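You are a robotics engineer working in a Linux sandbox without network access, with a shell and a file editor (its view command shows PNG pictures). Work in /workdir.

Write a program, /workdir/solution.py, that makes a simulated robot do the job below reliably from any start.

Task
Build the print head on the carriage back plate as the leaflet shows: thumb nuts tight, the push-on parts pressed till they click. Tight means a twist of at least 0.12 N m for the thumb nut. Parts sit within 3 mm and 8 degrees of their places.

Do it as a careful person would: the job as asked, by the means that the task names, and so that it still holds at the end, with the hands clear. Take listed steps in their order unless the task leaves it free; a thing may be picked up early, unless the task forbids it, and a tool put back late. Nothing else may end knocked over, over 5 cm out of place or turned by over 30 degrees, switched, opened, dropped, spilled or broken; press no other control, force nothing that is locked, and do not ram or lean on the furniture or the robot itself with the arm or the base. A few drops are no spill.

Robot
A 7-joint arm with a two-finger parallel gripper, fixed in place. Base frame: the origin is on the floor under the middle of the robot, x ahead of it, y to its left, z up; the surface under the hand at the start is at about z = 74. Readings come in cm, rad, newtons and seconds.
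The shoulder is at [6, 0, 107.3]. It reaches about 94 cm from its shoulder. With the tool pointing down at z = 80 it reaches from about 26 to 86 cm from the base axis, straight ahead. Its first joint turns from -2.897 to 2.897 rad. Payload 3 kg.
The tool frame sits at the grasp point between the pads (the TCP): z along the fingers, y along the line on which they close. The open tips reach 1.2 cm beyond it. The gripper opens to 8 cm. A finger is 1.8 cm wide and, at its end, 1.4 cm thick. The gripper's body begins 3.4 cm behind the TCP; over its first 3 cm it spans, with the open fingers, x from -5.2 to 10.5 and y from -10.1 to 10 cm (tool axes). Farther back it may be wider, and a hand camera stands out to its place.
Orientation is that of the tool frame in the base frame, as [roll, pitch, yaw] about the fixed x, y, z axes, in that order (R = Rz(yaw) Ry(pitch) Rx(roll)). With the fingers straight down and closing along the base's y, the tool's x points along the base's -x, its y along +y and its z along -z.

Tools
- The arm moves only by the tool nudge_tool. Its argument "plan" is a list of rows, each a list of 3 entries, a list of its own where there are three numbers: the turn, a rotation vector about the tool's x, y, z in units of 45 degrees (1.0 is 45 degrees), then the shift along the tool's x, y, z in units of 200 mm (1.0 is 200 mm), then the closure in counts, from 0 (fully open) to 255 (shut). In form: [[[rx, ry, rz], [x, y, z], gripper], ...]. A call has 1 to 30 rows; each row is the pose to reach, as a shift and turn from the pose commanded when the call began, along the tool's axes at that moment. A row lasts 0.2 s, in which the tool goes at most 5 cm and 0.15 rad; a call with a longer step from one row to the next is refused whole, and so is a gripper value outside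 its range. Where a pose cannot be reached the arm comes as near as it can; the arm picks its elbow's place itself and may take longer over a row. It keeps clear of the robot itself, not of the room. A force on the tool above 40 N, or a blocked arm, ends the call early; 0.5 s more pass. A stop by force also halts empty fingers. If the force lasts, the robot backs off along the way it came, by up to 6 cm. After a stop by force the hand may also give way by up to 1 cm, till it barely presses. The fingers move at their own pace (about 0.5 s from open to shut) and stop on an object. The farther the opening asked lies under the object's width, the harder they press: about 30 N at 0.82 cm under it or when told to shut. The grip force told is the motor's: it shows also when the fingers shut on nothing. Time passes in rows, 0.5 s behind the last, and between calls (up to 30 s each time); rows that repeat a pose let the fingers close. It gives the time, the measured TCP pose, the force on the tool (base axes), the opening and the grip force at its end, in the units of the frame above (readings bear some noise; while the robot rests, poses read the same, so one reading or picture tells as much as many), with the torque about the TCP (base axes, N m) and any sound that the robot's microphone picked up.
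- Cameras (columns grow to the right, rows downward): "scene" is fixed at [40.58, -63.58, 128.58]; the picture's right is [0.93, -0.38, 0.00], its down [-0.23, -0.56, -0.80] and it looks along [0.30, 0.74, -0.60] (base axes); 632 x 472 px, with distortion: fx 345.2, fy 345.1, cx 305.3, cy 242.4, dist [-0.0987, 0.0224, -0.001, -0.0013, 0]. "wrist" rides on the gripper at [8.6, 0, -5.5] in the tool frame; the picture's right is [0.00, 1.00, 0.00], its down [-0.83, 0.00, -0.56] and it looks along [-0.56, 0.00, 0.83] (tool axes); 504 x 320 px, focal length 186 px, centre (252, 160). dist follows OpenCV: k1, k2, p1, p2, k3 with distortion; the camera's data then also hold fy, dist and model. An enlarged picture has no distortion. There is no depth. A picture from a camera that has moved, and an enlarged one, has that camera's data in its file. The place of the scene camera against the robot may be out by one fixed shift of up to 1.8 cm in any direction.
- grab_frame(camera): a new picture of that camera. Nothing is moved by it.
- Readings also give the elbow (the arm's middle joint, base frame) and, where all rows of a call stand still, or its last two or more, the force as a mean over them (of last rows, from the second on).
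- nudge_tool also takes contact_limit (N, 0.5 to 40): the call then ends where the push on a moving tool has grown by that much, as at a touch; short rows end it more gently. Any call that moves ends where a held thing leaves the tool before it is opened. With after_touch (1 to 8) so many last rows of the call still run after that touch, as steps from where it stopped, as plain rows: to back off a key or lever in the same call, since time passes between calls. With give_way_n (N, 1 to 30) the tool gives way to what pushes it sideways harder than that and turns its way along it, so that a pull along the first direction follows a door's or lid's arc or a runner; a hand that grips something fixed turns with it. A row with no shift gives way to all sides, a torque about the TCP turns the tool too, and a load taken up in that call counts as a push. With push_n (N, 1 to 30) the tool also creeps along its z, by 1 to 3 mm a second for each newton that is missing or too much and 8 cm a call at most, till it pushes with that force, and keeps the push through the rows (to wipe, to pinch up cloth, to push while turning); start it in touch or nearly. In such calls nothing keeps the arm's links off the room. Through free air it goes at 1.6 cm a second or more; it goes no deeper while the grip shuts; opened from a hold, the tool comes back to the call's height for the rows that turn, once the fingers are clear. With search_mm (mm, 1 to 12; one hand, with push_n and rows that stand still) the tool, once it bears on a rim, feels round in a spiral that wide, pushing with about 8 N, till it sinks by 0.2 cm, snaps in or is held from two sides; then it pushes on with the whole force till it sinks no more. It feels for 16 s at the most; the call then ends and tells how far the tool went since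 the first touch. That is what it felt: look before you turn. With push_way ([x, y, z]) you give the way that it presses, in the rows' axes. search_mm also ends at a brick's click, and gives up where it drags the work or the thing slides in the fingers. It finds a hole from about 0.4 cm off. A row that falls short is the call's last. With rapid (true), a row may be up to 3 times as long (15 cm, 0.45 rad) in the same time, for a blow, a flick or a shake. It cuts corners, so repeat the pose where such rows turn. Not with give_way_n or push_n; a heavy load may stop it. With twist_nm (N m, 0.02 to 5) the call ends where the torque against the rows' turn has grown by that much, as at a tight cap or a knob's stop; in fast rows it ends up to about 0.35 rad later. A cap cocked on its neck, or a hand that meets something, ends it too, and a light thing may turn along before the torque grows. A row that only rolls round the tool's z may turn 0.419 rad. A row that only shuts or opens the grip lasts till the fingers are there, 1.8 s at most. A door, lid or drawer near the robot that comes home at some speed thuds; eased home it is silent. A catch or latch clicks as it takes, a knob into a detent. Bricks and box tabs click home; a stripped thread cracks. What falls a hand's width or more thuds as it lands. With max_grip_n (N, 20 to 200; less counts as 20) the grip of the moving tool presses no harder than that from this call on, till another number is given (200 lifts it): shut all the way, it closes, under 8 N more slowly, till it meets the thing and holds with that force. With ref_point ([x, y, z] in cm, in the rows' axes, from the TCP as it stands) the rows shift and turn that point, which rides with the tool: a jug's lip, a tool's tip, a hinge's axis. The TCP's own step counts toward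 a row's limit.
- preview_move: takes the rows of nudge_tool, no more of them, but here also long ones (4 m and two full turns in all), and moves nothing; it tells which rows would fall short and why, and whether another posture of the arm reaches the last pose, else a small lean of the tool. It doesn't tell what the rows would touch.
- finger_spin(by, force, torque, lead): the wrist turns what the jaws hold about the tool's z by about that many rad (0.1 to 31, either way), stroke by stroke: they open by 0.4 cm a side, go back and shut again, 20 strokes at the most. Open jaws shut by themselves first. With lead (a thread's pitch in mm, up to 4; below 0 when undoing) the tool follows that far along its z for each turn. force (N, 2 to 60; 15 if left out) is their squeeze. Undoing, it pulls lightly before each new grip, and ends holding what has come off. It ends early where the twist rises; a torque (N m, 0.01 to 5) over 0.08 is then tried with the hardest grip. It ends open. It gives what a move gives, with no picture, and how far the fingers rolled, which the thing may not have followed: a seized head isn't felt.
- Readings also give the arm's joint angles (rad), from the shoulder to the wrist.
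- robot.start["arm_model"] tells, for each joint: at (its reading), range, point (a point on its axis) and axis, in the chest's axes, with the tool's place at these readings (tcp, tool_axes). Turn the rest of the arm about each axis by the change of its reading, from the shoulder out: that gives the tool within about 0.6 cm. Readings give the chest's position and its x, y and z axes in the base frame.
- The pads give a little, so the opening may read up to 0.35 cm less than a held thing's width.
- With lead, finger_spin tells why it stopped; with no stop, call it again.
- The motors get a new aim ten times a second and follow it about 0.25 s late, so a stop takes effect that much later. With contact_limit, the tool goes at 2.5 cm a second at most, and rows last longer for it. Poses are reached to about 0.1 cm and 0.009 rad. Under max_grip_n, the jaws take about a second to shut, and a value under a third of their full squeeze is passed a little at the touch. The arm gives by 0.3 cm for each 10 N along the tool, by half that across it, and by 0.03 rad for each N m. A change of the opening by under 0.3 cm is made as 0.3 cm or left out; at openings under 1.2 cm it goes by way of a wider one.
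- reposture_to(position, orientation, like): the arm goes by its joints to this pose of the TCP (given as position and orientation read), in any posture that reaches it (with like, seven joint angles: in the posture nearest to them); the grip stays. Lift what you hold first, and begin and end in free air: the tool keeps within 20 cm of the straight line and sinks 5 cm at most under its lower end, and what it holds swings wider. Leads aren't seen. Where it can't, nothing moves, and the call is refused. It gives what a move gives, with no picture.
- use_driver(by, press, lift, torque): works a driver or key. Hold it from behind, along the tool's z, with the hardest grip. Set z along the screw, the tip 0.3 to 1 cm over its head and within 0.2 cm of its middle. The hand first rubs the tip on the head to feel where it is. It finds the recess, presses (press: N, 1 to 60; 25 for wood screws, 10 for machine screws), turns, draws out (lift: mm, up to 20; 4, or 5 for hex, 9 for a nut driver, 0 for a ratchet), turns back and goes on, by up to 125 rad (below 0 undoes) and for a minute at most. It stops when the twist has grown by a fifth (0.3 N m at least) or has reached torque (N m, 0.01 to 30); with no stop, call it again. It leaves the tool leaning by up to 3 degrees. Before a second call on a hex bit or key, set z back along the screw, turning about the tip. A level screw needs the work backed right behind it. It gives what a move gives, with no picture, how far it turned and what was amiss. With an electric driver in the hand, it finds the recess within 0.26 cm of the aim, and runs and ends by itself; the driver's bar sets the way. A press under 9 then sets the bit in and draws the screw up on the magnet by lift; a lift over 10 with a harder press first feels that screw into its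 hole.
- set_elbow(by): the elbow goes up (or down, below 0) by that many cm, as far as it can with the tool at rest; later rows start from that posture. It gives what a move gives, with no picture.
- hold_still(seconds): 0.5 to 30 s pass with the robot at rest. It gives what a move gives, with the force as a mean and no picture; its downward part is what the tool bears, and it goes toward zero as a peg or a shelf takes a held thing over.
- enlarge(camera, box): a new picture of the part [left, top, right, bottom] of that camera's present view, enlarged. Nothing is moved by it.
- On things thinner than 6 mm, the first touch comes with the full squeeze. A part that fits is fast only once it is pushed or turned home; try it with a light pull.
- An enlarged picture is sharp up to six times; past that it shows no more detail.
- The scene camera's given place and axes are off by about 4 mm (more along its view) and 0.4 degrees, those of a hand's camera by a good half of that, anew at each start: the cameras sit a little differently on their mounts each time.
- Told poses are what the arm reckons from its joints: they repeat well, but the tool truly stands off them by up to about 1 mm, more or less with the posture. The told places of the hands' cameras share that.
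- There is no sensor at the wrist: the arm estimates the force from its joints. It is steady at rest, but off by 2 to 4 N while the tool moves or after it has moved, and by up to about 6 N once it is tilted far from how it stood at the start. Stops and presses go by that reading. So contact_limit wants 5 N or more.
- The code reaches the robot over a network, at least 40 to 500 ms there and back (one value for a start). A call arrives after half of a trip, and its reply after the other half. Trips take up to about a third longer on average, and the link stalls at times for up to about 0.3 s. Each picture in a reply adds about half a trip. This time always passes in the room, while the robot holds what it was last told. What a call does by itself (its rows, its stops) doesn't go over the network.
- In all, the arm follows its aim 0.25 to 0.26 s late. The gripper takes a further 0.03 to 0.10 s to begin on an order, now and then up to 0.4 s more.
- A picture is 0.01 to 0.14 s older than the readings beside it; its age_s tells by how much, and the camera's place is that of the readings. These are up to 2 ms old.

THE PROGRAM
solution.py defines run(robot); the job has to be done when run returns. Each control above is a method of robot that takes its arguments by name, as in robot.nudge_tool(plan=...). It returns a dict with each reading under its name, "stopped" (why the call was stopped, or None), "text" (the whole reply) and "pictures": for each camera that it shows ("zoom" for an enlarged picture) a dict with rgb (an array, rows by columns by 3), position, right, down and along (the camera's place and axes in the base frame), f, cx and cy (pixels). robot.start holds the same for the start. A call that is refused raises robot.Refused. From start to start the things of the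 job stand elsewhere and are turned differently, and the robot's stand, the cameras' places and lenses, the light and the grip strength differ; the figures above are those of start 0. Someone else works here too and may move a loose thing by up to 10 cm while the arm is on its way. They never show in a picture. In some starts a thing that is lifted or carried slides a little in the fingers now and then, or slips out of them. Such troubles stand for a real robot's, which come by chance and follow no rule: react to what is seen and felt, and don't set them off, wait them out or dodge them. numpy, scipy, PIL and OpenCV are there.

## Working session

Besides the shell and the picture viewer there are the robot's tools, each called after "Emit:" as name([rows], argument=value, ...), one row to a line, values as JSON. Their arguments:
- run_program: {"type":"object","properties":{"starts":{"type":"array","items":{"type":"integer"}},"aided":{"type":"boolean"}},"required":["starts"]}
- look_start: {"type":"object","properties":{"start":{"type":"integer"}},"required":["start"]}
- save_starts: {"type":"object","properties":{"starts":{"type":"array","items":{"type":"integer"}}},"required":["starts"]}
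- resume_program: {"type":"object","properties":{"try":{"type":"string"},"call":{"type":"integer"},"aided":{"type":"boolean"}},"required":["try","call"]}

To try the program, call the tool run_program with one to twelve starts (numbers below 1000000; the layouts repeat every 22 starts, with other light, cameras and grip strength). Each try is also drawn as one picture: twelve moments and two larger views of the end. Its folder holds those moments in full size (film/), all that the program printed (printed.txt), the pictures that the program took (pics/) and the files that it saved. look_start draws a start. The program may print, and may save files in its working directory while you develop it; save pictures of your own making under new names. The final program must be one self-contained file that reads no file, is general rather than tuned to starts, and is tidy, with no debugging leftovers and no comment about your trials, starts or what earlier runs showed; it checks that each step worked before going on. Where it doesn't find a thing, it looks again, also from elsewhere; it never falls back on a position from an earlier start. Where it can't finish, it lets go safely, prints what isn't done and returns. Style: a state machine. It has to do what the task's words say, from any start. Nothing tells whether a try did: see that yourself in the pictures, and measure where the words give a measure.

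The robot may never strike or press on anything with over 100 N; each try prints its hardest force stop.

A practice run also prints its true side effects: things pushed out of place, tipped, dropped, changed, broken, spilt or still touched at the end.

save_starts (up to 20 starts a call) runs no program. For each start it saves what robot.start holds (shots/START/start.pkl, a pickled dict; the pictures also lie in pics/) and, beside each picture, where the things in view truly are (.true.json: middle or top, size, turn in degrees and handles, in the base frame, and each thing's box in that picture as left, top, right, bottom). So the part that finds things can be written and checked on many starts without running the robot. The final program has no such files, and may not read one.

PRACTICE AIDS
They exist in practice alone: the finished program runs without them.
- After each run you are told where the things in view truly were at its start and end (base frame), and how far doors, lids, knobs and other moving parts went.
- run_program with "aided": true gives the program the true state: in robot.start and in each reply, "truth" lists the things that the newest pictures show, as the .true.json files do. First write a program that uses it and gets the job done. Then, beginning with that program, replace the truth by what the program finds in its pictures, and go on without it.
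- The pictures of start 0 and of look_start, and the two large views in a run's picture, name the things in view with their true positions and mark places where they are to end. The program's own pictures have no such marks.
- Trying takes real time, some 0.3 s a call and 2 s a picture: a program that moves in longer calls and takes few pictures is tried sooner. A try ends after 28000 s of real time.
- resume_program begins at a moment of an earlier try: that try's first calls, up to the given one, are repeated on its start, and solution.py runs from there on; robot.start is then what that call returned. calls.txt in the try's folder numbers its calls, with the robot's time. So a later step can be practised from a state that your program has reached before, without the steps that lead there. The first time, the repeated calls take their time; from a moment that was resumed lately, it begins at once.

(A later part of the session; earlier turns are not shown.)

```bash
cd /workdir; rm -rf /tmp/src_v8; cp -r src /tmp/src_v8; cat src/a_geom.py src/b_shape.py; cat src/d_fit.py
```

```text
import math
from dataclasses import dataclass, replace
from functools import cache, cached_property, lru_cache
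from itertools import combinations, product

import cv2
import numpy as np
from scipy import ndimage
from scipy.spatial import ConvexHull
from scipy.spatial.transform import Rotation

# ----------------------------------------------------------------------------------------------
# Rigid poses as 4 x 4 matrices; lengths in cm, angles in rad
# ----------------------------------------------------------------------------------------------

X, Y, Z = np.eye(3)
FULL_TURN = 2 * math.pi


def pose(position=(0, 0, 0), rotvec=(0, 0, 0)):
    result = np.eye(4)
    result[:3, :3] = cv2.Rodrigues(np.array(rotvec, float))[0]
    result[:3, 3] = position
    return result


def shift(x=0.0, y=0.0, z=0.0):
    return pose((x, y, z))


def turn(axis, angle):
    return pose(rotvec=axis * angle)


def inverse(frame):
    result = np.eye(4)
    result[:3, :3] = frame[:3, :3].T
    result[:3, 3] = -frame[:3, :3].T @ frame[:3, 3]
    return result


def apply(frame, points):
    return np.asarray(points, float) @ frame[:3, :3].T + frame[:3, 3]


def rotvec_of(frame):
    return Rotation.from_matrix(frame[:3, :3]).as_rotvec()


def yaw_of(frame):
    return math.atan2(frame[1, 0], frame[0, 0])


def wrap(angle, period=FULL_TURN):
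    return (angle + period / 2) % period - period / 2


def unit(vectors):
    vectors = np.asarray(vectors, float)
    return vectors / np.maximum(np.linalg.norm(vectors, axis=-1, keepdims=True), 1e-12)


def norm(vector):
    return float(np.linalg.norm(vector))


def nudged(frame, twist):
    """The frame shifted by twist[:3] and turned about its own origin by twist[3:], both in the parent's axes."""
    result = pose(rotvec=twist[3:]) @ frame
    result[:3, 3] = frame[:3, 3] + twist[:3]
    return result


def level_change(start, end):
    """The shift along the bench and the turn about z that lead from one pose to nearly the other."""
    x, y, _, _, _, angle = twist_between(start, end)
    return pose(start[:3, 3] + (x, y, 0), Z * angle) @ shift(*-start[:3, 3])


def direction(heading):
    return np.array([math.cos(heading), math.sin(heading), 0])


def twist_between(start, end):
    return np.concatenate([end[:3, 3] - start[:3, 3], rotvec_of(end @ inverse(start))])


# ----------------------------------------------------------------------------------------------
# Shapes: convex solids that hide things, and the edges by which a part is found in a picture
# ----------------------------------------------------------------------------------------------


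class Shape:
    def __init__(self, spacing=0.12, margin=0.03):
        self.spacing = spacing
        self.margin = margin
        self.solids = []
        self.barrels = []
        self.points = np.zeros((0, 3))
        self.tangents = np.zeros((0, 3))

    def _add_edge(self, points, tangents):
        self.points = np.vstack([self.points, points])
        self.tangents = np.vstack([self.tangents, np.broadcast_to(tangents, points.shape)])

    def _along(self, start, end):
        count = max(2, round(norm(np.subtract(end, start)) / self.spacing))
        return np.linspace(start, end, count + 2)[1:-1]

    def line(self, start, end):
        self._add_edge(self._along(start, end), unit(np.subtract(end, start)))

    def outline(self, corners):
        for start, end in zip(corners, np.roll(corners, -1, axis=0)):
            self.line(start, end)

    @staticmethod
    def spokes(axis, count):
        first = unit(np.cross(axis, X if abs(axis[0]) < 0.9 else Y))
        angles = np.linspace(0, FULL_TURN, count, endpoint=False)[:, None]
        return np.cos(angles) * first + np.sin(angles) * np.cross(axis, first)

    def circle(self, centre, radius, axis=Z):
        spokes = self.spokes(axis, max(20, round(FULL_TURN * radius / self.spacing)))
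        self._add_edge(centre + radius * spokes, np.cross(axis, spokes))

    def solid(self, corners, paint=None):
        corners = np.array(corners, float)
        planes = np.unique(ConvexHull(corners).equations.round(6), axis=0)
        self.solids.append((corners, planes, paint))

    def prism(self, lower, upper, paint=None, edges=True):
        self.solid(np.vstack([lower, upper]), paint)
        if edges:
            self.outline(np.array(lower, float))
            self.outline(np.array(upper, float))
            for start, end in zip(lower, upper):
                self.line(start, end)

    def box(self, xs, ys, zs, paint=None, edges=True):
        self.prism(rectangle(xs, ys, zs[0]), rectangle(xs, ys, zs[1]), paint, edges)

    def barrel(self, start, end, radius, paint=None, end_radius=None, rims=(True, True), sides=True):
        """A cylinder or a cone."""
        start, end = np.array(start, float), np.array(end, float)
        end_radius = radius if end_radius is None else end_radius
        axis = unit(end - start)
        spokes = self.spokes(axis, 16)
        self.solid(np.vstack([start + radius * spokes, end + end_radius * spokes]), paint)
        for wanted, centre, size in zip(rims, (start, end), (radius, end_radius)):
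            if wanted:
                self.circle(centre, size, axis)
        if sides:
            self.barrels.append((start, end, radius, end_radius))

    def pin(self, foot, height, radius, tip_radius, taper):
        shoulder, tip = np.add(foot, Z * (height - taper)), np.add(foot, Z * height)
        self.barrel(foot, shoulder, radius, rims=(True, False))
        self.barrel(shoulder, tip, radius, end_radius=tip_radius, rims=(False, True), sides=False)

    def arch(self, outer, inner, depth, underside, top):
        """The edges of two legs under a bridge; the widths and the depth are taken from the middle."""
        half = [(inner, underside), (inner, 0), (outer, 0), (outer, top)]
        section = half + [(-x, z) for x, z in reversed(half)]
        for y in span(depth):
            self.outline(np.array([(x, y, z) for x, z in section]))
        for x, z in section:
            self.line((x, -depth, z), (x, depth, z))

    def edges_from(self, eye):
        """Points and tangents of the fixed edges and of the barrels' outlines, seen from a point."""
        points, tangents = [self.points], [self.tangents]
        for start, end, radius, end_radius in self.barrels:
            axis, length = unit(end - start), norm(end - start)
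            height = (eye - start) @ axis
            outward = eye - start - height * axis
            cosine = (radius + (end_radius - radius) * height / length) / max(norm(outward), 1e-9)
            if abs(cosine) < 0.9:
                for side in (-1, 1):
                    spoke = cosine * unit(outward) + side * math.sqrt(1 - cosine**2) * np.cross(axis, unit(outward))
                    foot, head = start + radius * spoke, end + end_radius * spoke
                    points.append(self._along(foot, head))
                    tangents.append(np.broadcast_to(unit(head - foot), points[-1].shape))
        return np.vstack(points), np.vstack(tangents)

    def hides(self, points, eye, margin=-0.015):
        """Which of the points are out of sight from the eye."""
        hidden = np.zeros(len(points), bool)
        for _, planes, _ in self.solids:
            at_point = points @ planes[:, :3].T + planes[:, 3] - margin
            rate = (planes[:, :3] @ eye + planes[:, 3] - margin) - at_point
            crossing = -at_point / np.where(np.abs(rate) < 1e-9, 1e-9, rate)
            enters = np.where(rate <= -1e-9, crossing, 0).max(axis=1).clip(min=0)
            leaves = np.where(rate > -1e-9, crossing, 1).min(axis=1).clip(max=1)
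            hidden |= enters < leaves
        return hidden

    @property
    def corners(self):
        return np.vstack([corners for corners, _, _ in self.solids])


def rectangle(xs, ys, z):
    return np.array([(xs[0], ys[0], z), (xs[1], ys[0], z), (xs[1], ys[1], z), (xs[0], ys[1], z)], float)


def span(half, middle=0.0):
    return middle - half, middle + half


# ----------------------------------------------------------------------------------------------
# Pictures, and fitting shapes to the edges in them
# ----------------------------------------------------------------------------------------------

WEAKEST_EDGE = 2.5
PIXEL_SPREAD = 1.5
DIRECTIONS = 8


def disc(radius):
    size = 2 * round(radius) + 1
    return cv2.getStructuringElement(cv2.MORPH_ELLIPSE, (size, size))


def lattice(step, reaches):
    """Points at even steps that reach so far from zero along x, y and z."""
    axes = [step * np.arange(-round(reach / step), round(reach / step) + 1) for reach in reaches]
    return np.stack(np.meshgrid(*axes), axis=-1).reshape(-1, 3)


def camera_pose(data):
    left, _, right = np.linalg.svd(np.array([data["right"], data["down"], data["along"]]).T)
    frame = pose(data["position"])
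    frame[:3, :3] = left @ right
    return frame


def sample(image, pixels):
    pixels = np.asarray(pixels, np.float32)
    return cv2.remap(image, pixels[..., 0], pixels[..., 1], cv2.INTER_LINEAR, borderMode=cv2.BORDER_REPLICATE)


class Picture:
    """A picture of the hand camera; blockers are (shape, camera_from_shape) of things known to be in view."""

    def __init__(self, data, tool, mount, blockers=()):
        self.rgb = np.asarray(data["rgb"])
        self.focal = data["f"]
        self.centre = np.array([data["cx"], data["cy"]]) - 0.5
        self.size = np.array(self.rgb.shape[1::-1])
        self.tool = tool
        self.camera = tool @ mount
        self.blockers = list(blockers)
        self._spread_maps = {}

    @cached_property
    def gradients(self):
        tone = cv2.GaussianBlur(np.sqrt(self.rgb.astype(np.float32) + 8), (0, 0), 1.0)
        slopes = [cv2.Sobel(tone, cv2.CV_32F, dx, 1 - dx, scale=1 / 8) for dx in (1, 0)]
        grain = np.median(np.linalg.norm(slopes[0], axis=2)) + 0.004
        return [slope / grain for slope in slopes]

    @cached_property
    def edge_maps(self):
        """For each of some directions, how sure it is that an edge runs across it: from 0 to 1 for each pixel."""
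        right, down = self.gradients
        xx, xy, yy = ((first * second).sum(axis=2) for first, second in ((right, right), (right, down), (down, down)))
        maps = []
        for angle in np.arange(DIRECTIONS) * math.pi / DIRECTIONS:
            cos, sin = math.cos(angle), math.sin(angle)
            across = np.abs(cos * cos * xx + 2 * cos * sin * xy + sin * sin * yy)
            strength = np.maximum(np.sqrt(across) - 1.2 * np.sqrt(np.abs(xx + yy - across)) - 1.5, 0)
            maps.append(strength / (strength + 4))
        return maps

    def match(self, shape, frame, offsets, tolerance):
        """How well the shape's edges lie on the picture's within tolerance, if camera_from_shape is shifted by each offset."""
        points, _, normals = self.visible_edges(shape, frame, margin=-40)
        if len(points) < 10:
            return np.zeros(len(offsets))
        every = slice(None, None, math.ceil(len(points) / 160))
        radius = int(np.clip(round(tolerance * self.focal / frame[2, 3]), 1, 20))
        if radius not in self._spread_maps:
            spread = [cv2.GaussianBlur(cv2.dilate(one, disc(radius)), (0, 0), radius / 2) for one in self.edge_maps]
            self._spread_maps[radius] = np.pad(spread, ((0, 0), (1, 1), (1, 1)), constant_values=0.2)
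        directions = np.round(np.arctan2(normals[every, 1], normals[every, 0]) * DIRECTIONS / math.pi).astype(int) % DIRECTIONS
        moved = (apply(frame, points[every]) + offsets[:, None]).astype(np.float32)
        columns, rows = np.moveaxis(np.clip(self.pixels(moved) + 1.5, 0, self.size + 1).astype(int), 2, 0)
        return self._spread_maps[radius][directions, rows, columns].mean(axis=1)

    def pixels(self, points):
        """Pixels of points that are given in the camera's frame."""
        return self.centre + self.focal * points[..., :2] / np.maximum(points[..., 2:], 0.1)

    def project(self, points):
        return self.pixels(apply(inverse(self.camera), points))

    def inside(self, pixels, margin=0):
        return ((pixels >= margin) & (pixels <= self.size - 1 - margin)).all(axis=-1)

    def onto_level(self, pixels, height):
        """Where the rays through the pixels meet a level plane."""
        flat = (np.asarray(pixels, float) - self.centre) / self.focal
        rays = np.concatenate([flat, np.ones_like(flat[..., :1])], axis=-1) @ self.camera[:3, :3].T
        return self.camera[:3, 3] + rays * (height - self.camera[2, 3]) / np.minimum(rays[..., 2:], -1e-3)

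    def visible_edges(self, shape, frame, margin=3):
        """The shape's edge points in view, with their pixels and normals; frame is camera_from_shape."""
        eye = inverse(frame)[:3, 3]
        points, tangents = shape.edges_from(eye)
        pixels = self.pixels(apply(frame, points))
        along = self.pixels(apply(frame, points + 0.01 * tangents)) - pixels
        keep = self.inside(pixels, margin) & (np.linalg.norm(along, axis=1) > 0.002 * self.focal / norm(eye))
        keep[keep] = ~shape.hides(points[keep], eye)
        for blocker, place in self.blockers:
            back = inverse(place)
            keep[keep] = ~blocker.hides(apply(back @ frame, points[keep]), back[:3, 3], blocker.margin)
        return points[keep], pixels[keep], unit(along[keep])[:, ::-1] * (1, -1)

    def edge_strength(self, pixels, normals):
        """How much the picture changes across the given directions and not along them, in units of its grain."""
        right, down = (sample(slope, pixels) for slope in self.gradients)
        nx, ny = normals[..., :1], normals[..., 1:]
        across = np.linalg.norm(right * nx + down * ny, axis=-1)
        return np.maximum(across - 0.6 * np.linalg.norm(down * nx - right * ny, axis=-1), 0)

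    def nearest_edges(self, pixels, normals, reach):
        """Offset along each normal to the likeliest edge within reach, and the weight that it deserves."""
        steps = np.arange(-math.ceil(reach) - 1, math.ceil(reach) + 2, dtype=np.float32)
        strength = self.edge_strength(pixels[:, None] + steps[:, None] * normals[:, None], normals[:, None])
        before, middle, after = strength[:, :-2], strength[:, 1:-1], strength[:, 2:]
        peaks = (middle >= before) & (middle > after) & (middle > WEAKEST_EDGE)
        score = peaks * np.sqrt(np.minimum(middle, 40)) * np.exp(-((steps[1:-1] / reach) ** 2))
        rows, best = np.arange(len(pixels)), score.argmax(axis=1)
        before, middle, after = before[rows, best], middle[rows, best], after[rows, best]
        offsets = steps[1:-1][best] + 0.5 * (after - before) / np.maximum(2 * middle - before - after, 1e-6)
        found = peaks[rows, best]
        return np.where(found, offsets, 0), found * middle**2 / (middle**2 + (2 * WEAKEST_EDGE) ** 2)


@dataclass
class Fit:
    state: np.ndarray
    spread: np.ndarray
    shares: list
    counts: list
    frame: np.ndarray = None

    @property
    def share(self):
        """The part of all edge points in view that lie on an edge of their picture."""
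        return float(np.dot(self.shares, self.counts) / max(sum(self.counts), 1))

    @property
    def evidence(self):
        """Speaks for a fit that explains many edges over one that has few of them to miss."""
        return (self.share - 0.55) * (sum(self.counts) if self.share > 0.55 else 1)


def fit_edges(sights, frames_of, spreads, start=None, reaches=(10, 7, 5, 3, 2, 2)):
    """Finds the state that lays each (picture, shape) of sights on its edges.

    frames_of(state) gives camera_from_shape for each sight; spreads tell how far from zero the state is expected.
    """
    spreads = np.asarray(spreads, float)
    state = np.zeros(len(spreads)) if start is None else np.array(start, float)
    for reach in reaches:
        matches = []
        for (picture, shape), frame in zip(sights, frames_of(state)):
            points, pixels, normals = picture.visible_edges(shape, frame)
            offsets, weights = picture.nearest_edges(pixels, normals, reach) if len(points) else (np.zeros(0),) * 2
            matches.append((points, normals, (pixels * normals).sum(axis=1) + offsets, weights))

        def misfits(trial):
            return [
                (picture.pixels(apply(frame, points)) * normals).sum(axis=1) - goals
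                for (picture, _), frame, (points, normals, goals, _) in zip(sights, frames_of(trial), matches)
            ]

        misfit = np.concatenate(misfits(state))
        trust = np.concatenate([match[3] for match in matches])
        slopes = np.stack([np.concatenate(misfits(state + step)) - misfit for step in np.eye(len(state)) * 1e-4], 1) / 1e-4
        step = np.zeros(len(state))
        for scale in (0.7, 0.5, 0.35, 0.3):
            weights = trust / (1 + ((misfit + slopes @ step) / (scale * reach)) ** 2) ** 2 / PIXEL_SPREAD**2
            normal = slopes.T @ (slopes * weights[:, None]) + np.diag(spreads**-2)
            step = -np.linalg.solve(normal, slopes.T @ (weights * misfit) + state / spreads**2)
        state = state + step
    hits = [(np.abs(misfit) < 1.2) & (match[3] > 0) for misfit, match in zip(misfits(state), matches)]
    shares = [float(hit.mean()) if len(hit) else 0.0 for hit in hits]
    return Fit(state, np.sqrt(np.diag(np.linalg.inv(normal))), shares, [len(hit) for hit in hits])
```

```bash
cd /workdir; cat src/c_parts.py
```

```text
# ----------------------------------------------------------------------------------------------
# The parts. Each has its origin in the middle of its underside; all axes agree in the built head.
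# ----------------------------------------------------------------------------------------------

TABLE = 74.0
SIDES = (-1, 1)
STUDS = [(-4.6, 3.5), (4.6, 3.5), (-5.6, -2.5), (5.6, -2.5)]
STUD_TOP = 5.02
CLAMP_PINS = [(1.7 * side, 3.3) for side in SIDES]
SHROUD_PINS = [(1.75 * side, 0.5) for side in SIDES]
DUCT_PINS = [(2.7 * side, -3.3) for side in SIDES]
FAN_PINS = [(1.6 * right, 1.6 * ahead) for right in SIDES for ahead in SIDES]


def add_holder(shape):
    shape.spacing = 0.25
    shape.box(span(8.8), span(5.2, 0.5), (0, 0.3), "grey")
    shape.box(span(7.37), span(4.78, 0.5), (0.3, 0.95), "grey", edges=False)
    shape.outline(rectangle(span(7.37), span(4.78, 0.5), 1.0))
    shape.outline(rectangle(span(6.94), span(4.33, 0.5), 1.0))
    shape.spacing = 0.1
    for x, y in STUDS:
        shape.circle(np.array([math.copysign(8.12, x), 0.5 + math.copysign(4, y), 0.44]), 0.34)
    return shape


def add_studs(shape):
    """The studs of the back plate, which has some play in its holder."""
    for x, y in STUDS:
        shape.spacing = 0.14
        shape.barrel((x, y, 0.95), (x, y, 4.82), 0.245, "steel", rims=(True, False))
        shape.spacing = 0.04
        shape.barrel((x, y, 4.82), (x, y, STUD_TOP), 0.245, "steel", end_radius=0.155, rims=(False, True), sides=False)
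    shape.spacing = 0.14
    return shape


def spacer_shape():
    shape = Shape(0.08)
    shape.barrel(Z * 0.04, Z * 0.96, 0.6, "steel", rims=(False, False))
    for shoulder, face in ((0.04, 0), (0.96, 1)):
        shape.barrel(Z * shoulder, Z * face, 0.6, "steel", end_radius=0.561, rims=(False, False), sides=False)
        shape.circle(Z * face, 0.263)
    shape.circle(Z * 1.0, 0.561)
    shape.spacing = 0.16  # its flank mirrors the bench, so these edges are faint
    shape.circle(Z * 0.03, 0.595)
    return shape


def wheel_shape():
    shape = Shape(0.11)
    shape.barrel(Z * 0.215, Z * 0.775, 1.195, "black")
    shape.barrel(Z * 0, Z * 1.004, 0.794, "steel", rims=(False, False), sides=False)
    for shoulder, face in ((0.215, 0), (0.775, 1)):
        shape.barrel(Z * shoulder, Z * face, 1.195, "black", end_radius=0.968, rims=(False, True), sides=False)
        for radius in (0.264, 0.408, 0.664, 0.794):
            shape.circle(Z * face, radius)
    return shape


def nut_shape():
    shape = Shape(0.09)
    shape.barrel(Z * 0, Z * 0.31, 0.55)
    shape.barrel(Z * 0.33, Z * 1.25, 1.0, "brass", rims=(False, False))
    shape.barrel(Z * 1.25, Z * 1.3, 1.0, "brass", end_radius=0.955, rims=(False, True), sides=False)
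    shape.circle(Z * 0.31, 0.98)
    for z in (0, 1.3):
        shape.circle(Z * z, 0.275)
    return shape


def plate_shape():
    top = 1.03
    shape = Shape(0.3)
    shape.box(span(6.8), span(4.9), (0.6, top), "orange")
    shape.spacing = 0.11
    for x, y in STUDS:
        shape.circle(np.array([x, y, top]), 0.29)
        shape.barrel((x, y, 0), (x, y, 0.6), 0.5, rims=(False, False), sides=False)
    for x, y in CLAMP_PINS + SHROUD_PINS:
        shape.pin((x, y, top), 1.2, 0.235, 0.1, 0.25)
    for side in SIDES:
        for foot, tip, taper, height in (
            ((span(0.265, 2.7 * side), span(0.265, -3.3)), (span(0.125, 2.7 * side), span(0.125, -3.3)), 0.3, 0.97),
            (((0.64 * side, 1.06 * side), span(0.25, 3.3)), ((0.78 * side, 1.06 * side), span(0.114, 3.3)), 0.2, 1.72),
        ):
            shape.box(*foot, (top, top + height - taper))
            shape.prism(rectangle(*foot, top + height - taper), rectangle(*tip, top + height))
    return shape


def hot_end_shape():
    def on_axis(y):
        return np.array([0, y, 1.1])

    shape = Shape(0.14)
    shape.box(span(1.08), (-3.5, -2.27), (0.02, 2.18), "red")
    shape.barrel(on_axis(-4.1), on_axis(-3.5), 0.3, rims=(False, False), sides=False)
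    shape.barrel(on_axis(-1.67), on_axis(1.78), 1.07, "steel", rims=(False, False), sides=False)
    for fin in range(11):
        for y in span(0.07, -1.6 + 0.331 * fin):
            shape.circle(on_axis(y), 1.1, Y)
    shape.barrel(on_axis(2.05), on_axis(2.45), 0.8)
    shape.barrel(on_axis(2.45), on_axis(3.05), 0.6, rims=(False, False))
    shape.barrel(on_axis(3.05), on_axis(3.46), 0.8)
    shape.barrel(on_axis(4.15), on_axis(4.26), 0.49, sides=False)
    return shape


def clamp_shape():
    shape = Shape(0.11)
    for side in SIDES:
        shape.box((1.155 * side, 2.24 * side), span(0.47), (0, 2.03), "teal", edges=False)
        shape.circle(X * 1.7 * side, 0.275)
    shape.box(span(2.24), span(0.47), (2.03, 2.58), "teal", edges=False)
    shape.box(span(1.155), span(0.22), (1.75, 2.03), "teal")
    shape.arch(2.24, 1.155, 0.47, 2.03, 2.58)
    return shape


def duct_shape(side, paint):
    """side tells toward which end of x the spout points."""
    shape = Shape(0.1)
    shape.box(span(0.75), span(1.1), (0, 2.2), paint)
    root = [(0.75 * side, y, z) for y, z, _ in rectangle((-1.1, 0.1), (0.4, 1.8), 0)]
    mouth = [(1.8 * side, y, z) for y, z, _ in rectangle((-0.95, -0.35), (0.8, 1.4), 0)]
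    shape.prism(root, mouth, paint)
    return shape


def shroud_shape():
    shape = Shape(0.14)
    for side in SIDES:
        shape.box((1.25 * side, 2.25 * side), span(2), (0, 2.6), "blue", edges=False)
    shape.box(span(2.25), span(2), (2.6, 2.9), "blue", edges=False)
    shape.arch(2.25, 1.25, 2, 2.6, 2.9)
    shape.circle(Z * 2.9, 1.2)
    for x, y in FAN_PINS:
        shape.pin((x, y, 2.9), 1.66, 0.16, 0.07, 0.2)
    return shape


def frame_shape(height, rings, paint):
    """The square frame of the fan or of its guard."""
    shape = Shape(0.14)
    shape.box(span(2), span(2), (0, height), paint)
    shape.barrel(Z * 0, Z * (height + 0.004), rings[0], "steel", rims=(False, False), sides=False)
    for radius in rings:
        shape.circle(Z * height, radius)
    shape.circle(Z * 0, rings[-1])
    for x, y in FAN_PINS:
        for z in (0, height):
            shape.circle(np.array([x, y, z]), 0.217)
    return shape


@dataclass
class Grip:
    axis: np.ndarray  # the fingers close along it
    width: float
    point: tuple  # where the fingertips are on the upright part
    mounts: bool = True  # whether the fingers have room on the print head with it
    skew: float = 0.2  # how far askew the fingers may meet the part and still turn it square
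    fallen: bool = True  # whether it also serves for a part that has fallen over


@dataclass(eq=False)
class Kind:
    name: str
    shape: Shape
    paint: str
    period: float  # the turn about z after which it is the same; 0 if it is round
    grips: tuple = ()
    lies: tuple = ()  # the turns about x and y, in quarters, by which it may lie other than upright
    rolls: int = 1  # how often it is the same in a full turn about y
    spout: np.ndarray = None  # if given, the side that must not come to lie below

    @cached_property
    def middle(self):
        corners = self.shape.corners
        return (corners.min(axis=0) + corners.max(axis=0)) / 2

    @cached_property
    def radius(self):
        return float(np.linalg.norm(self.shape.corners - self.middle, axis=1).max())

    @cached_property
    def painted(self):
        return np.vstack([corners for corners, _, paint in self.shape.solids if paint == self.paint])

    @cached_property
    def patch(self):
        """The middle of the painted body."""
        return (self.painted.min(axis=0) + self.painted.max(axis=0)) / 2

    @cached_property
    def top(self):
        """The height of the surface on which the part is pressed."""
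        return self.painted[:, 2].max()

    def most_upright(self, frame):
        """Of the poses in which the part looks the same, the one with its top most nearly up."""
        rolls = np.arange(self.rolls) * FULL_TURN / self.rolls
        return max((frame @ pose(self.middle, Y * roll) @ shift(*-self.middle) for roll in rolls), key=lambda twin: twin[2, 2])

    @cached_property
    def rests(self):
        """The ways to lie on the level of the origin, upright first."""
        turns = [pose(rotvec=np.array([*quarters, 0]) * math.pi / 2) for quarters in ((0, 0), *self.lies)]
        return [shift(z=-apply(one, self.shape.corners)[:, 2].min()) @ one for one in turns]


@dataclass(eq=False)
class Thing:
    kind: Kind
    frame: np.ndarray
    share: float = 1.0  # how much of its edges was seen
    merit: float = math.inf  # how well it looked like its kind in all
    sure: bool = True

    @property
    def middle(self):
        return apply(self.frame, self.kind.middle)

    @property
    def corners(self):
        return apply(self.frame, self.kind.shape.corners)

    @property
    def upright(self):
        return self.frame[2, 2] > 0.94

    @property
    def perched(self):
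        """Whether it lies askew or on top of something."""
        return self.up[2] < 0.995 or self.corners[:, 2].min() > TABLE + 0.25

    def overlaps(self, other):
        large, small = sorted((self, other), key=lambda thing: -thing.kind.radius)
        corners = large.kind.shape.corners
        return bool(np.all(np.abs(apply(inverse(large.frame), small.middle) - large.kind.middle) < np.ptp(corners, axis=0) / 2 + 0.2))

    @property
    def up(self):
        """The most nearly vertical of the axes along which the part can lie."""
        own = self.frame[:3, :3].T
        axes = own if self.kind.period else (own[2], unit(Z - own[2] * own[2, 2]))
        return max((side * axis for axis in axes for side in SIDES), key=lambda axis: axis[2])

    @property
    def tilt(self):
        """The turn about its middle by which the part is off the level."""
        return pose(self.middle, unit(np.cross(Z, self.up)) * math.acos(min(self.up[2], 1))) @ shift(*-self.middle)


ON_RIM = ((1, 0),)
ON_SIDE = ((1, 0), (0, 1), (2, 0))
ON_ANY_SIDE = (*ON_SIDE, (-1, 0), (0, -1))
CLAMP_GRIPS = (
    Grip(X, 4.48, (0, 0, 1.6)),
    Grip(Y, 0.94, (0, 0, 1.5), mounts=False, skew=0.7),
    *(Grip(Z, 2.58, (1.7 * side, 0, 1.29), mounts=False, skew=0.36) for side in SIDES),
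)
DUCT_GRIPS = (
    Grip(Y, 2.2, (0, 0, 0.8)),
    Grip(X, 1.5, (0, 1.15, 0.6), mounts=False, fallen=False),
    Grip(Z, 2.2, (0, 0, 1.1), mounts=False),
)
SHROUD_GRIPS = (
    Grip(X, 4.5, (0, 0, 1.4), skew=0.36),
    *(Grip(X, 4.5, (0, 1.4 * side, 1.4), mounts=False) for side in SIDES),
    Grip(Y, 4.0, (0, 0, 1.8), mounts=False, skew=0.36),
    *(Grip(Y, 4.0, (1.75 * side, 0, 1.4), mounts=False) for side in SIDES),
)
FRAME_GRIPS = tuple(Grip(axis, 4.0, (0, 0, 0.15), skew=0.36) for axis in (X, Y))
HOT_END_GRIPS = (Grip(X, 2.2, (0, -1.9, 0.4), skew=0.9), Grip(X, 2.2, (0, 0.4, 0.4), mounts=False, skew=0.9))
GUARD_RINGS = (0.754, 0.94, 1.255, 1.437, 1.806)

JIG_SHAPE = add_studs(add_holder(Shape()))
HOLDER = Kind("holder", add_holder(Shape()), "grey", FULL_TURN)
BACK = Kind("back plate", add_studs(Shape()), "grey", FULL_TURN)
SPACER = Kind("spacer", spacer_shape(), "steel", 0, (Grip(X, 1.2, (0, 0, 0.22)),), ON_RIM, rolls=2)
WHEEL = Kind("wheel", wheel_shape(), "black", 0, (Grip(X, 2.4, (0, 0, 0.15)),), ON_RIM, rolls=2)
PLATE = Kind("front plate", plate_shape(), "orange", FULL_TURN, (Grip(X, 3.97, (0, 0.5, 1.18)),))
NUT = Kind("thumb nut", nut_shape(), "brass", 0, (Grip(X, 2.0, (0, 0, 0.55)),), ((1, 0), (2, 0)))
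HOT_END = Kind("hot end", hot_end_shape(), "red", FULL_TURN, HOT_END_GRIPS, rolls=4)
CLAMP = Kind("clamp", clamp_shape(), "teal", math.pi, CLAMP_GRIPS, ON_SIDE)
YELLOW_DUCT = Kind("yellow duct", duct_shape(1, "yellow"), "yellow", FULL_TURN, DUCT_GRIPS, ON_ANY_SIDE, spout=X)
GREEN_DUCT = Kind("green duct", duct_shape(-1, "green"), "green", FULL_TURN, DUCT_GRIPS, ON_ANY_SIDE, spout=-X)
SHROUD = Kind("shroud", shroud_shape(), "blue", math.pi, SHROUD_GRIPS, ON_SIDE)
FAN = Kind("fan", frame_shape(1.0, (0.81, 1.85), "black"), "black", math.pi / 2, FRAME_GRIPS, ON_SIDE[::2])
GUARD = Kind("guard", frame_shape(0.8, GUARD_RINGS, "steel"), "steel", math.pi / 2, FRAME_GRIPS, ON_SIDE[::2])
KINDS = (PLATE, HOT_END, SHROUD, GUARD, FAN, CLAMP, GREEN_DUCT, WHEEL, NUT, YELLOW_DUCT, SPACER)


@dataclass(eq=False)
class Step:
    """One part of the leaflet, which is lowered onto pins of its base; places are in the frame of the back plate."""

    kind: Kind
    base: Kind
    seat: tuple
    pins: list
    entry: float  # how far above its seat it meets the pins
    push_opening: float  # the opening at which the fingertips fit on its top
    clicks: bool = False
    caught: np.ndarray = None  # how it lies on its seat if one end is caught on the pins
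    thing: Thing = None  # the part, once it is there
    sure: bool = False  # whether it was found to be home and fast
    tries: int = 0
    misses: int = 0  # how often it has missed the pins


def leaflet():
    deck = 4.03
    fan_pins = [(x, y + 0.5) for x, y in FAN_PINS]
    return [
        *(Step(SPACER, BACK, (*stud, 1.0), [stud], STUD_TOP - 1.0, 0.75) for stud in STUDS),
        *(Step(WHEEL, BACK, (*stud, 2.0), [stud], STUD_TOP - 2.0, 1.0) for stud in STUDS),
        Step(PLATE, BACK, (0, 0, 3.0), STUDS, STUD_TOP - 3.0, 0.0),
        *(Step(NUT, BACK, (*stud, 4.1), [stud], STUD_TOP - 4.1, None) for stud in STUDS),
        Step(HOT_END, PLATE, (0, 0.55, deck), CLAMP_PINS, 1.3, 0.0, caught=pose((0, 0, 0.49), X * 0.14)),
        Step(CLAMP, PLATE, (0, 3.3, deck), CLAMP_PINS, 1.2, 1.3, clicks=True),
        Step(YELLOW_DUCT, PLATE, (*DUCT_PINS[0], deck), DUCT_PINS[:1], 0.97, 0.0, clicks=True),
        Step(GREEN_DUCT, PLATE, (*DUCT_PINS[1], deck), DUCT_PINS[1:], 0.97, 0.0, clicks=True),
        Step(SHROUD, PLATE, (0, 0.5, deck), SHROUD_PINS, 1.2, 2.5, clicks=True),
        Step(FAN, SHROUD, (0, 0.5, deck + 2.9), fan_pins, 1.66, 2.6),
        Step(GUARD, SHROUD, (0, 0.5, deck + 3.9), fan_pins, 0.66, 2.6, clicks=True),
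    ]


# ----------------------------------------------------------------------------------------------
# The hand, in the tool's frame
# ----------------------------------------------------------------------------------------------


def finger_shape(opening):
    shape = Shape(0.06, margin=0.1)
    for side in SIDES:

        def out(*distances):
            return [side * (opening / 2 + distance) for distance in distances]

        shape.box(span(0.88), out(-0.1, 1.43), (-0.54, 1.0), edges=False)
        shape.prism(rectangle(span(0.9), out(0.8, 1.6), -0.54), rectangle(span(1.1), out(1.8, 2.8), -2.3), edges=False)
        for x, z, reach in ((0.88, -0.543, (0.1, 0.75)), (0.88, 0.959, (0.25, 0.8)), (-0.88, -0.543, (0, 0.6))):
            shape.line(*[(x + 0.001 * x, y, z + 0.001 * z) for y in out(*reach)])
        for y in out(0.933, 1.426):
            shape.line((0.881, y, -0.5), (0.881, y, 0.85))
    return shape


def surface(lower, upper, step):
    """Points on the faces of a solid that lies between two rectangles."""
    counts = [max(2, math.ceil(norm(edge) / step) + 1) for edge in (lower[1] - lower[0], lower[3] - lower[0], upper[0] - lower[0])]
    weights = np.stack(np.meshgrid(*(np.linspace(0, 1, count) for count in counts)), axis=-1).reshape(-1, 3)
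    first, second, up = weights[((weights == 0) | (weights == 1)).any(axis=1)].T[..., None]
    low, high = (end[0] + first * (end[1] - end[0]) + second * (end[3] - end[0]) for end in (lower, upper))
    return low + up * (high - low)


@cache
def hand_points(opening):
    """Points on the hand, and the room that each is to keep below it."""
    pieces = [
        (rectangle(span(2.6), span(10.1), -3.4), rectangle(span(3.2), span(10.1), -6), 0.6, 0.4),
        (rectangle((-5.2, -3), span(3.5), -4.5), rectangle((-5.2, -3), span(3.5), -6), 0.8, 0.4),
        (rectangle((6.8, 9.6), span(1.6), -3.4), rectangle((6.8, 10.6), span(1.6), -5), 0.6, 0.3),
        (rectangle((3, 7), span(0.6), -5.5), rectangle((3, 7), span(0.6), -6), 0.8, 0.4),
        (rectangle(span(5.2), span(10.1), -10), rectangle(span(5.2), span(5.2), -25), 2.5, 1.0),
    ]
    for side in SIDES:
        tip, knee, root = (side * (opening / 2 + np.array(ends)) for ends in ((0, 1.43), (0.8, 1.6), (1.8, 2.8)))
        pieces.append((rectangle(span(0.9), tip, 1.2), rectangle(span(0.9), tip, -0.55), 0.35, 0))
        pieces.append((rectangle(span(0.9), knee, -0.55), rectangle(span(1.1), root, -2.3), 0.45, 0.2))
    clouds = [surface(lower, upper, step) for lower, upper, step, _ in pieces]
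    return np.vstack(clouds), np.concatenate([np.full(len(cloud), piece[3]) for cloud, piece in zip(clouds, pieces)])
```

```bash
cd /workdir; cat src/e_find.py; which black ruff autopep8 yapf pylint flake8; python3 -c "import black" ; python3 --version
```

```text
# ----------------------------------------------------------------------------------------------
# Finding things on the bench
# ----------------------------------------------------------------------------------------------

# How far a fit may stray from what is expected: the shift along x, y and z and the turn about them
LYING = (0.5, 0.5, 0.02, 0.002, 0.002, 0.2)
ANYHOW = (0.5, 0.5, 0.5, 0.3, 0.3, 0.3)
IN_HOLDER = (0.12, 0.12, 0.03, 0.001, 0.001, 0.008)
AS_TAKEN = (0.05, 0.05, 0.03, 0.003, 0.004, 0.005)
IN_FINGERS = (0.3, 0.08, 0.2, 0.005, 0.05, 0.01)
ON_SEAT = (0.03, 0.03, 0.3, 0.02, 0.02, 0.03)


@lru_cache(maxsize=4)
def tints_of(picture):
    """Lightness, redness and blueness of each pixel, as logarithms, against those of the bench's wood."""
    red, green, blue = np.moveaxis(np.log(cv2.GaussianBlur(picture.rgb.astype(np.float32), (0, 0), 0.8) + 8), 2, 0)
    tints = np.dstack([green, red - green, blue - green])
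    wood = np.array([np.median(green), 0.16, -0.3])
    for tolerance in (0.22, 0.12, 0.08):
        near = np.linalg.norm((tints - wood) * (0.15, 1, 1), axis=2) < tolerance
        if near.any():
            wood = np.median(tints[near], axis=0)
    return tints - wood.astype(np.float32)


def jig_guesses(picture):
    """Poses of grey rectangles of about the jig's size."""
    cell = 0.25
    corner = picture.camera[:2, 3] - 60
    grid = corner + cell * np.dstack(np.mgrid[:480, :480][::-1])
    pixels = picture.project(np.dstack([grid, np.full(grid.shape[:2], TABLE + 0.5)]))
    tints = sample(tints_of(picture), pixels)
    grey = picture.inside(pixels) & (tints[..., 2] > 0.17) & (np.abs(tints[..., 1] + 0.15) < 0.2)
    grey = cv2.morphologyEx(ndimage.binary_fill_holes(grey).astype(np.uint8), cv2.MORPH_OPEN, disc(3 / cell))
    for contour in cv2.findContours(grey, cv2.RETR_EXTERNAL, cv2.CHAIN_APPROX_NONE)[0]:
        centre, (length, width), degrees = cv2.minAreaRect(contour)
        if length < width:
            length, width, degrees = width, length, degrees + 90
        if abs(length * cell - 17.6) < 3 and abs(width * cell - 10.4) < 2.5:
            yield pose((*(corner + cell * np.array(centre)), TABLE), Z * math.radians(degrees))


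def fit_pose(pictures, shape, frame, spreads=(1, 1, 0.05, 0.002, 0.002, 0.3), reaches=(10, 7, 5, 3, 2, 2)):
    """Fits a thing that stands still; the spreads are those of its shift and turn in the base frame."""
    backs = [inverse(picture.camera) for picture in pictures]
    sights = [(picture, shape) for picture in pictures]
    fit = fit_edges(sights, lambda state: [back @ nudged(frame, state) for back in backs], spreads, reaches=reaches)
    fit.frame = nudged(frame, fit.state)
    return fit


# Least and most lightness, redness and blueness of each paint
PAINTS = {
    "orange": ((-1.4, 0.22, -1.3), (0.5, 0.8, -0.08)),
    "red": ((-2.2, 0.5, -0.08), (0.1, 2.0, 0.7)),
    "teal": ((-1.6, -2.0, 0.1), (0.6, -0.42, 0.56)),
    "green": ((-1.6, -2.0, -0.6), (0.6, -0.42, 0.14)),
    "blue": ((-2.0, -2.0, 0.5), (0.4, -0.28, 2.0)),
    "yellow": ((-1.4, -0.2, -4.0), (0.9, 0.3, -0.4)),
    "brass": ((-1.4, -0.2, -1.3), (1.2, 0.25, -0.2)),
    "black": ((-4.0, -0.36, -0.05), (-0.65, 0.25, 0.7)),
    "steel": ((-0.7, -0.32, 0.09), (1.2, 0.04, 0.5)),
}
GOLDEN = ("yellow", "brass")


def grown(mask, radius):
    return cv2.dilate(mask.astype(np.uint8), disc(radius)) > 0


def fill(mask, picture, corners, value):
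    pixels = np.clip(picture.project(corners), -9999, 9999)
    cv2.fillConvexPoly(mask, cv2.convexHull(pixels.round().astype(np.int32)), value)


def silhouette(picture, thing, paint=None):
    mask = np.zeros(picture.size[::-1], np.uint8)
    for corners, _, own in thing.kind.shape.solids:
        if paint in (None, own):
            fill(mask, picture, apply(thing.frame, corners), 1)
    return mask > 0


def covered(picture, things, paint=None):
    """Where the things show in the picture, or where they show the paint."""
    mask = np.zeros(picture.size[::-1], np.uint8)
    solids = [(apply(thing.frame, corners), own) for thing in things for corners, _, own in thing.kind.shape.solids]
    for corners, own in sorted(solids, key=lambda solid: solid[0][:, 2].max()):
        fill(mask, picture, corners, int(paint in (None, own)))
    return grown(mask, 3)


def painted(picture, paint):
    low, high = PAINTS[paint]
    tints = tints_of(picture)
    return ((tints > low) & (tints < high)).all(axis=2)


def patch_map(picture, mask, kind):
    """How clearly the mask has a patch of about the size of the kind's painted body at each pixel, and its radius."""
    distance = norm(picture.onto_level(picture.size / 2, TABLE) - picture.camera[:3, 3])
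    radius = math.sqrt(np.ptp(kind.painted[:, :2], axis=0).prod() / math.pi) * picture.focal / distance
    shrink = min(1.0, 6 / radius)
    small = cv2.resize(mask.astype(np.float32), None, fx=shrink, fy=shrink, interpolation=cv2.INTER_AREA)
    core, around = (cv2.GaussianBlur(small, (0, 0), width * radius * shrink, borderType=cv2.BORDER_CONSTANT) for width in (0.6, 1.5))
    return cv2.resize(core - around, mask.shape[::-1], interpolation=cv2.INTER_CUBIC), radius


def peaks(values, reach, least):
    """The indices of the values that are the largest within reach, the highest first."""
    found = np.argwhere((values > least) & (values == ndimage.maximum_filter(values, 2 * round(reach) + 1)))
    return found[np.argsort(-values[tuple(found.T)])]


def search(picture, shape, frames, reach, step, spreads):
    """The best fit of the shape within reach, sideways, of any of the frames."""
    back = inverse(picture.camera)
    offsets = lattice(step, (reach, reach, 0))
    scores = np.array([picture.match(shape, back @ frame, offsets @ back[:3, :3].T, 0.7 * step) for frame in frames])
    best = np.argsort(-scores.max(axis=1))[:3]
    starts = [shift(*offsets[scores[index].argmax()]) @ frames[index] for index in best]
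    pixels = max(3.0, 1.5 * step * picture.focal / norm((back @ frames[0])[:3, 3]))
    fits = [fit_pose([picture], shape, start, spreads, (*np.geomspace(pixels, 2, 4), 2)) for start in starts]
    return max(fits, key=lambda fit: fit.share)


def identify(picture, kind, pixel, rests):
    """The kind's best fit to the patch at the pixel; in doubt it is taken to be upright."""
    reach = 0.3 * kind.radius + 0.3
    step = max(0.1, reach / 6)
    fits = []
    for rest in rests:
        period = kind.period if abs(rest[2, 2]) > 0.9 else FULL_TURN
        count = max(1, math.ceil(period * kind.radius / step / 2))
        spot = picture.onto_level(pixel, TABLE + apply(rest, kind.patch)[2])
        turned = [turn(Z, period * index / count) @ rest for index in range(count)]
        frames = [shift(*(spot - apply(frame, kind.patch))) @ frame for frame in turned]
        fits.append(search(picture, kind.shape, frames, reach, step, LYING))
    return max(fits, key=lambda fit: fit.evidence + 0.02 * sum(fit.counts) * (fit is fits[0] and fit.evidence > 0))


def fit_held(picture, shape, expected, reach, angles):
    """The held part's pose in the tool's frame: about as expected, unless it fits better slid or turned between the pads."""
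    back = inverse(picture.camera) @ picture.tool
    offsets = lattice(0.06, (reach, 0, reach))
    holds = [turn(Y, angle) @ expected for angle in angles]
    scores = np.array([picture.match(shape, back @ hold, offsets @ back[:3, :3].T, 0.05) for hold in holds])
    angle, offset = np.unravel_index((scores - 0.05 * np.linalg.norm(offsets, axis=1)).argmax(), scores.shape)

    def fit_from(start, spreads, reaches):
        fit = fit_edges([(picture, shape)], lambda state: [back @ nudged(start, state)], spreads, reaches=reaches)
        return replace(fit, frame=nudged(start, fit.state))

    fits = fit_from(expected, AS_TAKEN, (5, 4, 3, 2, 2)), fit_from(shift(*offsets[offset]) @ holds[angle], IN_FINGERS, (8, 6, 4, 3, 2, 2))
    return max(fits, key=lambda fit: fit.share)


def bare_wood(picture):
    tints = tints_of(picture)
    return (np.hypot(tints[..., 1], tints[..., 2]) < 0.11 + 0.08 * np.abs(tints[..., 0])) & (tints[..., 0] > -1.2)


def judge(picture, thing, paint, clear):
    """Weighs a sighting by its edges, its paint and its clear surroundings; a large part beats what shows within it."""
    kind = thing.kind
    scale = picture.focal / norm(thing.middle - picture.camera[:3, 3])
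    seen = picture.inside(picture.project(thing.corners), 0.4 * scale).mean()
    thing.merit, thing.sure = 0.0, False
    if thing.share > 0.56 and seen >= (0.7 if kind.radius > 4 else 1):
        whole = silhouette(picture, thing)
        ring = grown(whole, 0.6 * scale) & ~grown(whole, 0.2 * scale)
        inside, outside, around = paint[silhouette(picture, thing, kind.paint)].mean(), paint[ring].mean(), clear[ring].mean()
        if inside > 0.25 and outside < 0.25 and around > 0.5:
            thing.merit = thing.share + min(inside, 0.4) + around + 0.5 * math.log(kind.radius)
            thing.sure = thing.share > max(0.65, 1.1 - inside) and around > 0.92


def detect(picture, known=(), tumbled=()):
    """The parts on the bench besides the known ones, and the doubtful ones; tumbled kinds may lie in any way."""
    wood, taken = bare_wood(picture), covered(picture, known)
    sightings = []
    for kind in KINDS:
        paint = painted(picture, kind.paint) & ~taken
        clearness, radius = patch_map(picture, ndimage.binary_fill_holes(paint) & ~taken, kind)
        for row, column in peaks(clearness, 0.8 * radius, 0.16):
            around = picture.onto_level((column, row), TABLE + 1) + (kind.radius + 0.6) * Shape.spokes(Z, 24)
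            if taken[row, column] or sample((wood | taken).astype(np.float32), picture.project(around)[None]).mean() < 0.4:
                continue
            fit = identify(picture, kind, (column, row), kind.rests if kind in tumbled else kind.rests[:1])
            thing = Thing(kind, fit.frame, fit.share)
            judge(picture, thing, paint, wood | taken)
            sightings.append(thing)
            if thing.sure:
                taken = taken | covered(picture, [thing])
    found = []
    for thing in sorted(sightings, key=lambda thing: -thing.merit):
        if thing.merit > 0 and covered(picture, found)[silhouette(picture, thing)].mean() < 0.4:
            found.append(thing)
    return found, [thing for thing in sightings if thing not in found]


def traces(picture, kind, known):
    """Patches of the kind's paint that no known thing explains; on the grey holder, any strange edges."""
    holder, *others = known
    scale = picture.focal / norm(picture.onto_level(picture.size / 2, TABLE + 2) - picture.camera[:3, 3])
    found = ndimage.binary_fill_holes(painted(picture, kind.paint))
    for paint in GOLDEN if kind.paint in GOLDEN else (kind.paint,):
        found &= ~covered(picture, known, paint)
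    if kind.paint in ("steel", "black"):
        explained = grown(covered(picture, others), 0.1 * scale).astype(np.uint8)
        for pixel in picture.visible_edges(HOLDER.shape, inverse(picture.camera) @ holder.frame, -9)[1]:
            cv2.circle(explained, pixel.round().astype(int).tolist(), round(0.48 * scale), 1, -1)
        strange = grown((np.max(picture.edge_maps, axis=0) > 0.55) & (explained == 0), 0.15 * scale)
        found = np.where(covered(picture, known, "grey"), strange, found)
    too_wide = ndimage.distance_transform_edt(found) > 1.4 * kind.radius * scale
    return found & (ndimage.distance_transform_edt(~too_wide) > 1.6 * kind.radius * scale) if too_wide.any() else found


def likely_places(pictures, kind, known, middle):
    """Points, at any height, where the pictures agree on a patch that may be a part of the kind."""
    step = 0.3
    axes = [middle[0] + np.arange(-16, 16, step), middle[1] + np.arange(-16, 16, step), TABLE + np.arange(0.3, 11, step)]
    points = np.stack(np.meshgrid(*axes, indexing="ij"), axis=-1)
    total, count = np.zeros(points.shape[:3]), np.zeros(points.shape[:3])
    for picture in pictures:
        clearness, _ = patch_map(picture, traces(picture, kind, known), kind)
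        pixels = picture.project(points.reshape(-1, len(axes[2]), 3))
        inside = picture.inside(pixels).reshape(total.shape)
        total += inside * np.sqrt(sample(clearness, pixels).clip(min=0)).reshape(total.shape)
        count += inside
    return [points[tuple(index)] for index in peaks(total / (count + 1), kind.radius / step, 0.17)]


def centre_of(pictures, masks, place, radius):
    """The point near the place on which the masks of all pictures are centred."""
    for _ in range(4):
        normal, right_side = 0.01 * np.eye(3), 0.01 * place
        for picture, mask in zip(pictures, masks):
            eye, pixels = picture.camera[:3, 3], np.argwhere(mask)[:, ::-1]
            near = np.linalg.norm(pixels - picture.project(place), axis=1) < 1.3 * radius * picture.focal / norm(place - eye)
            if near.any():
                ray = unit(picture.onto_level(pixels[near].mean(axis=0), TABLE) - eye)
                across = np.eye(3) - np.outer(ray, ray)
                normal, right_side = normal + across, right_side + across @ eye
        place = np.maximum(np.linalg.solve(normal, right_side), (-math.inf, -math.inf, TABLE + 0.4))
    return place


def fit_anyhow(pictures, kind, place, attitude):
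    """The kind's best fit at the place in any pose that is not too far from the attitude of the given frame."""
    step = min(0.5, 1.2 / kind.radius)
    turns = [rotvec for rotvec in lattice(step, [5 * step] * 3) if norm(rotvec) < 5.2 * step]
    reach = 0.15 * kind.radius + 0.3
    offsets = lattice(reach / 2, [reach] * 3)
    backs = [inverse(picture.camera) for picture in pictures]
    blockers = [picture.blockers for picture in pictures]
    starts = []
    for picture in pictures:
        picture.blockers = []
    for rotvec in turns:
        frame = pose(rotvec=rotvec) @ attitude
        frame = shift(*(place - apply(frame, kind.patch))) @ frame
        scores = sum(picture.match(kind.shape, back @ frame, offsets @ back[:3, :3].T, 0.4 * reach) for picture, back in zip(pictures, backs))
        starts.append((scores.max() - 0.01 * norm(rotvec), shift(*offsets[scores.argmax()]) @ frame))
    for picture, own in zip(pictures, blockers):
        picture.blockers = own
    starts = sorted(starts, key=lambda start: -start[0])[:20]
    fits = [fit_pose(pictures, kind.shape, frame, ANYHOW, (14, 11, 8, 6, 4, 3, 2, 2)) for _, frame in starts]
    fit = max(fits, key=lambda fit: fit.evidence - 0.01 * sum(fit.counts) * norm(twist_between(attitude, fit.frame)[3:]))
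    for axis, side in product((Z, X, Y), SIDES) if kind.radius > 2 else ():  # fins and rings also fit one place further on
        other = fit_pose(pictures, kind.shape, fit.frame @ shift(*0.3 * side * axis), ANYHOW, (7, 5, 4, 3, 2, 2))
        fit = max(fit, other, key=lambda fit: fit.evidence)
    return Thing(kind, kind.most_upright(fit.frame), fit.share)
Python 3.13.15which: no black in (/usr/local/sbin:/usr/local/bin:/usr/sbin:/usr/bin:/sbin:/bin)
which: no ruff in (/usr/local/sbin:/usr/local/bin:/usr/sbin:/usr/bin:/sbin:/bin)
which: no autopep8 in (/usr/local/sbin:/usr/local/bin:/usr/sbin:/usr/bin:/sbin:/bin)
which: no yapf in (/usr/local/sbin:/usr/local/bin:/usr/sbin:/usr/bin:/sbin:/bin)
which: no pylint in (/usr/local/sbin:/usr/local/bin:/usr/sbin:/usr/bin:/sbin:/bin)
which: no flake8 in (/usr/local/sbin:/usr/local/bin:/usr/sbin:/usr/bin:/sbin:/bin)
Traceback (most recent call last):
  File "<string>", line 1, in <module>
    import black
ModuleNotFoundError: No module named 'black'
```

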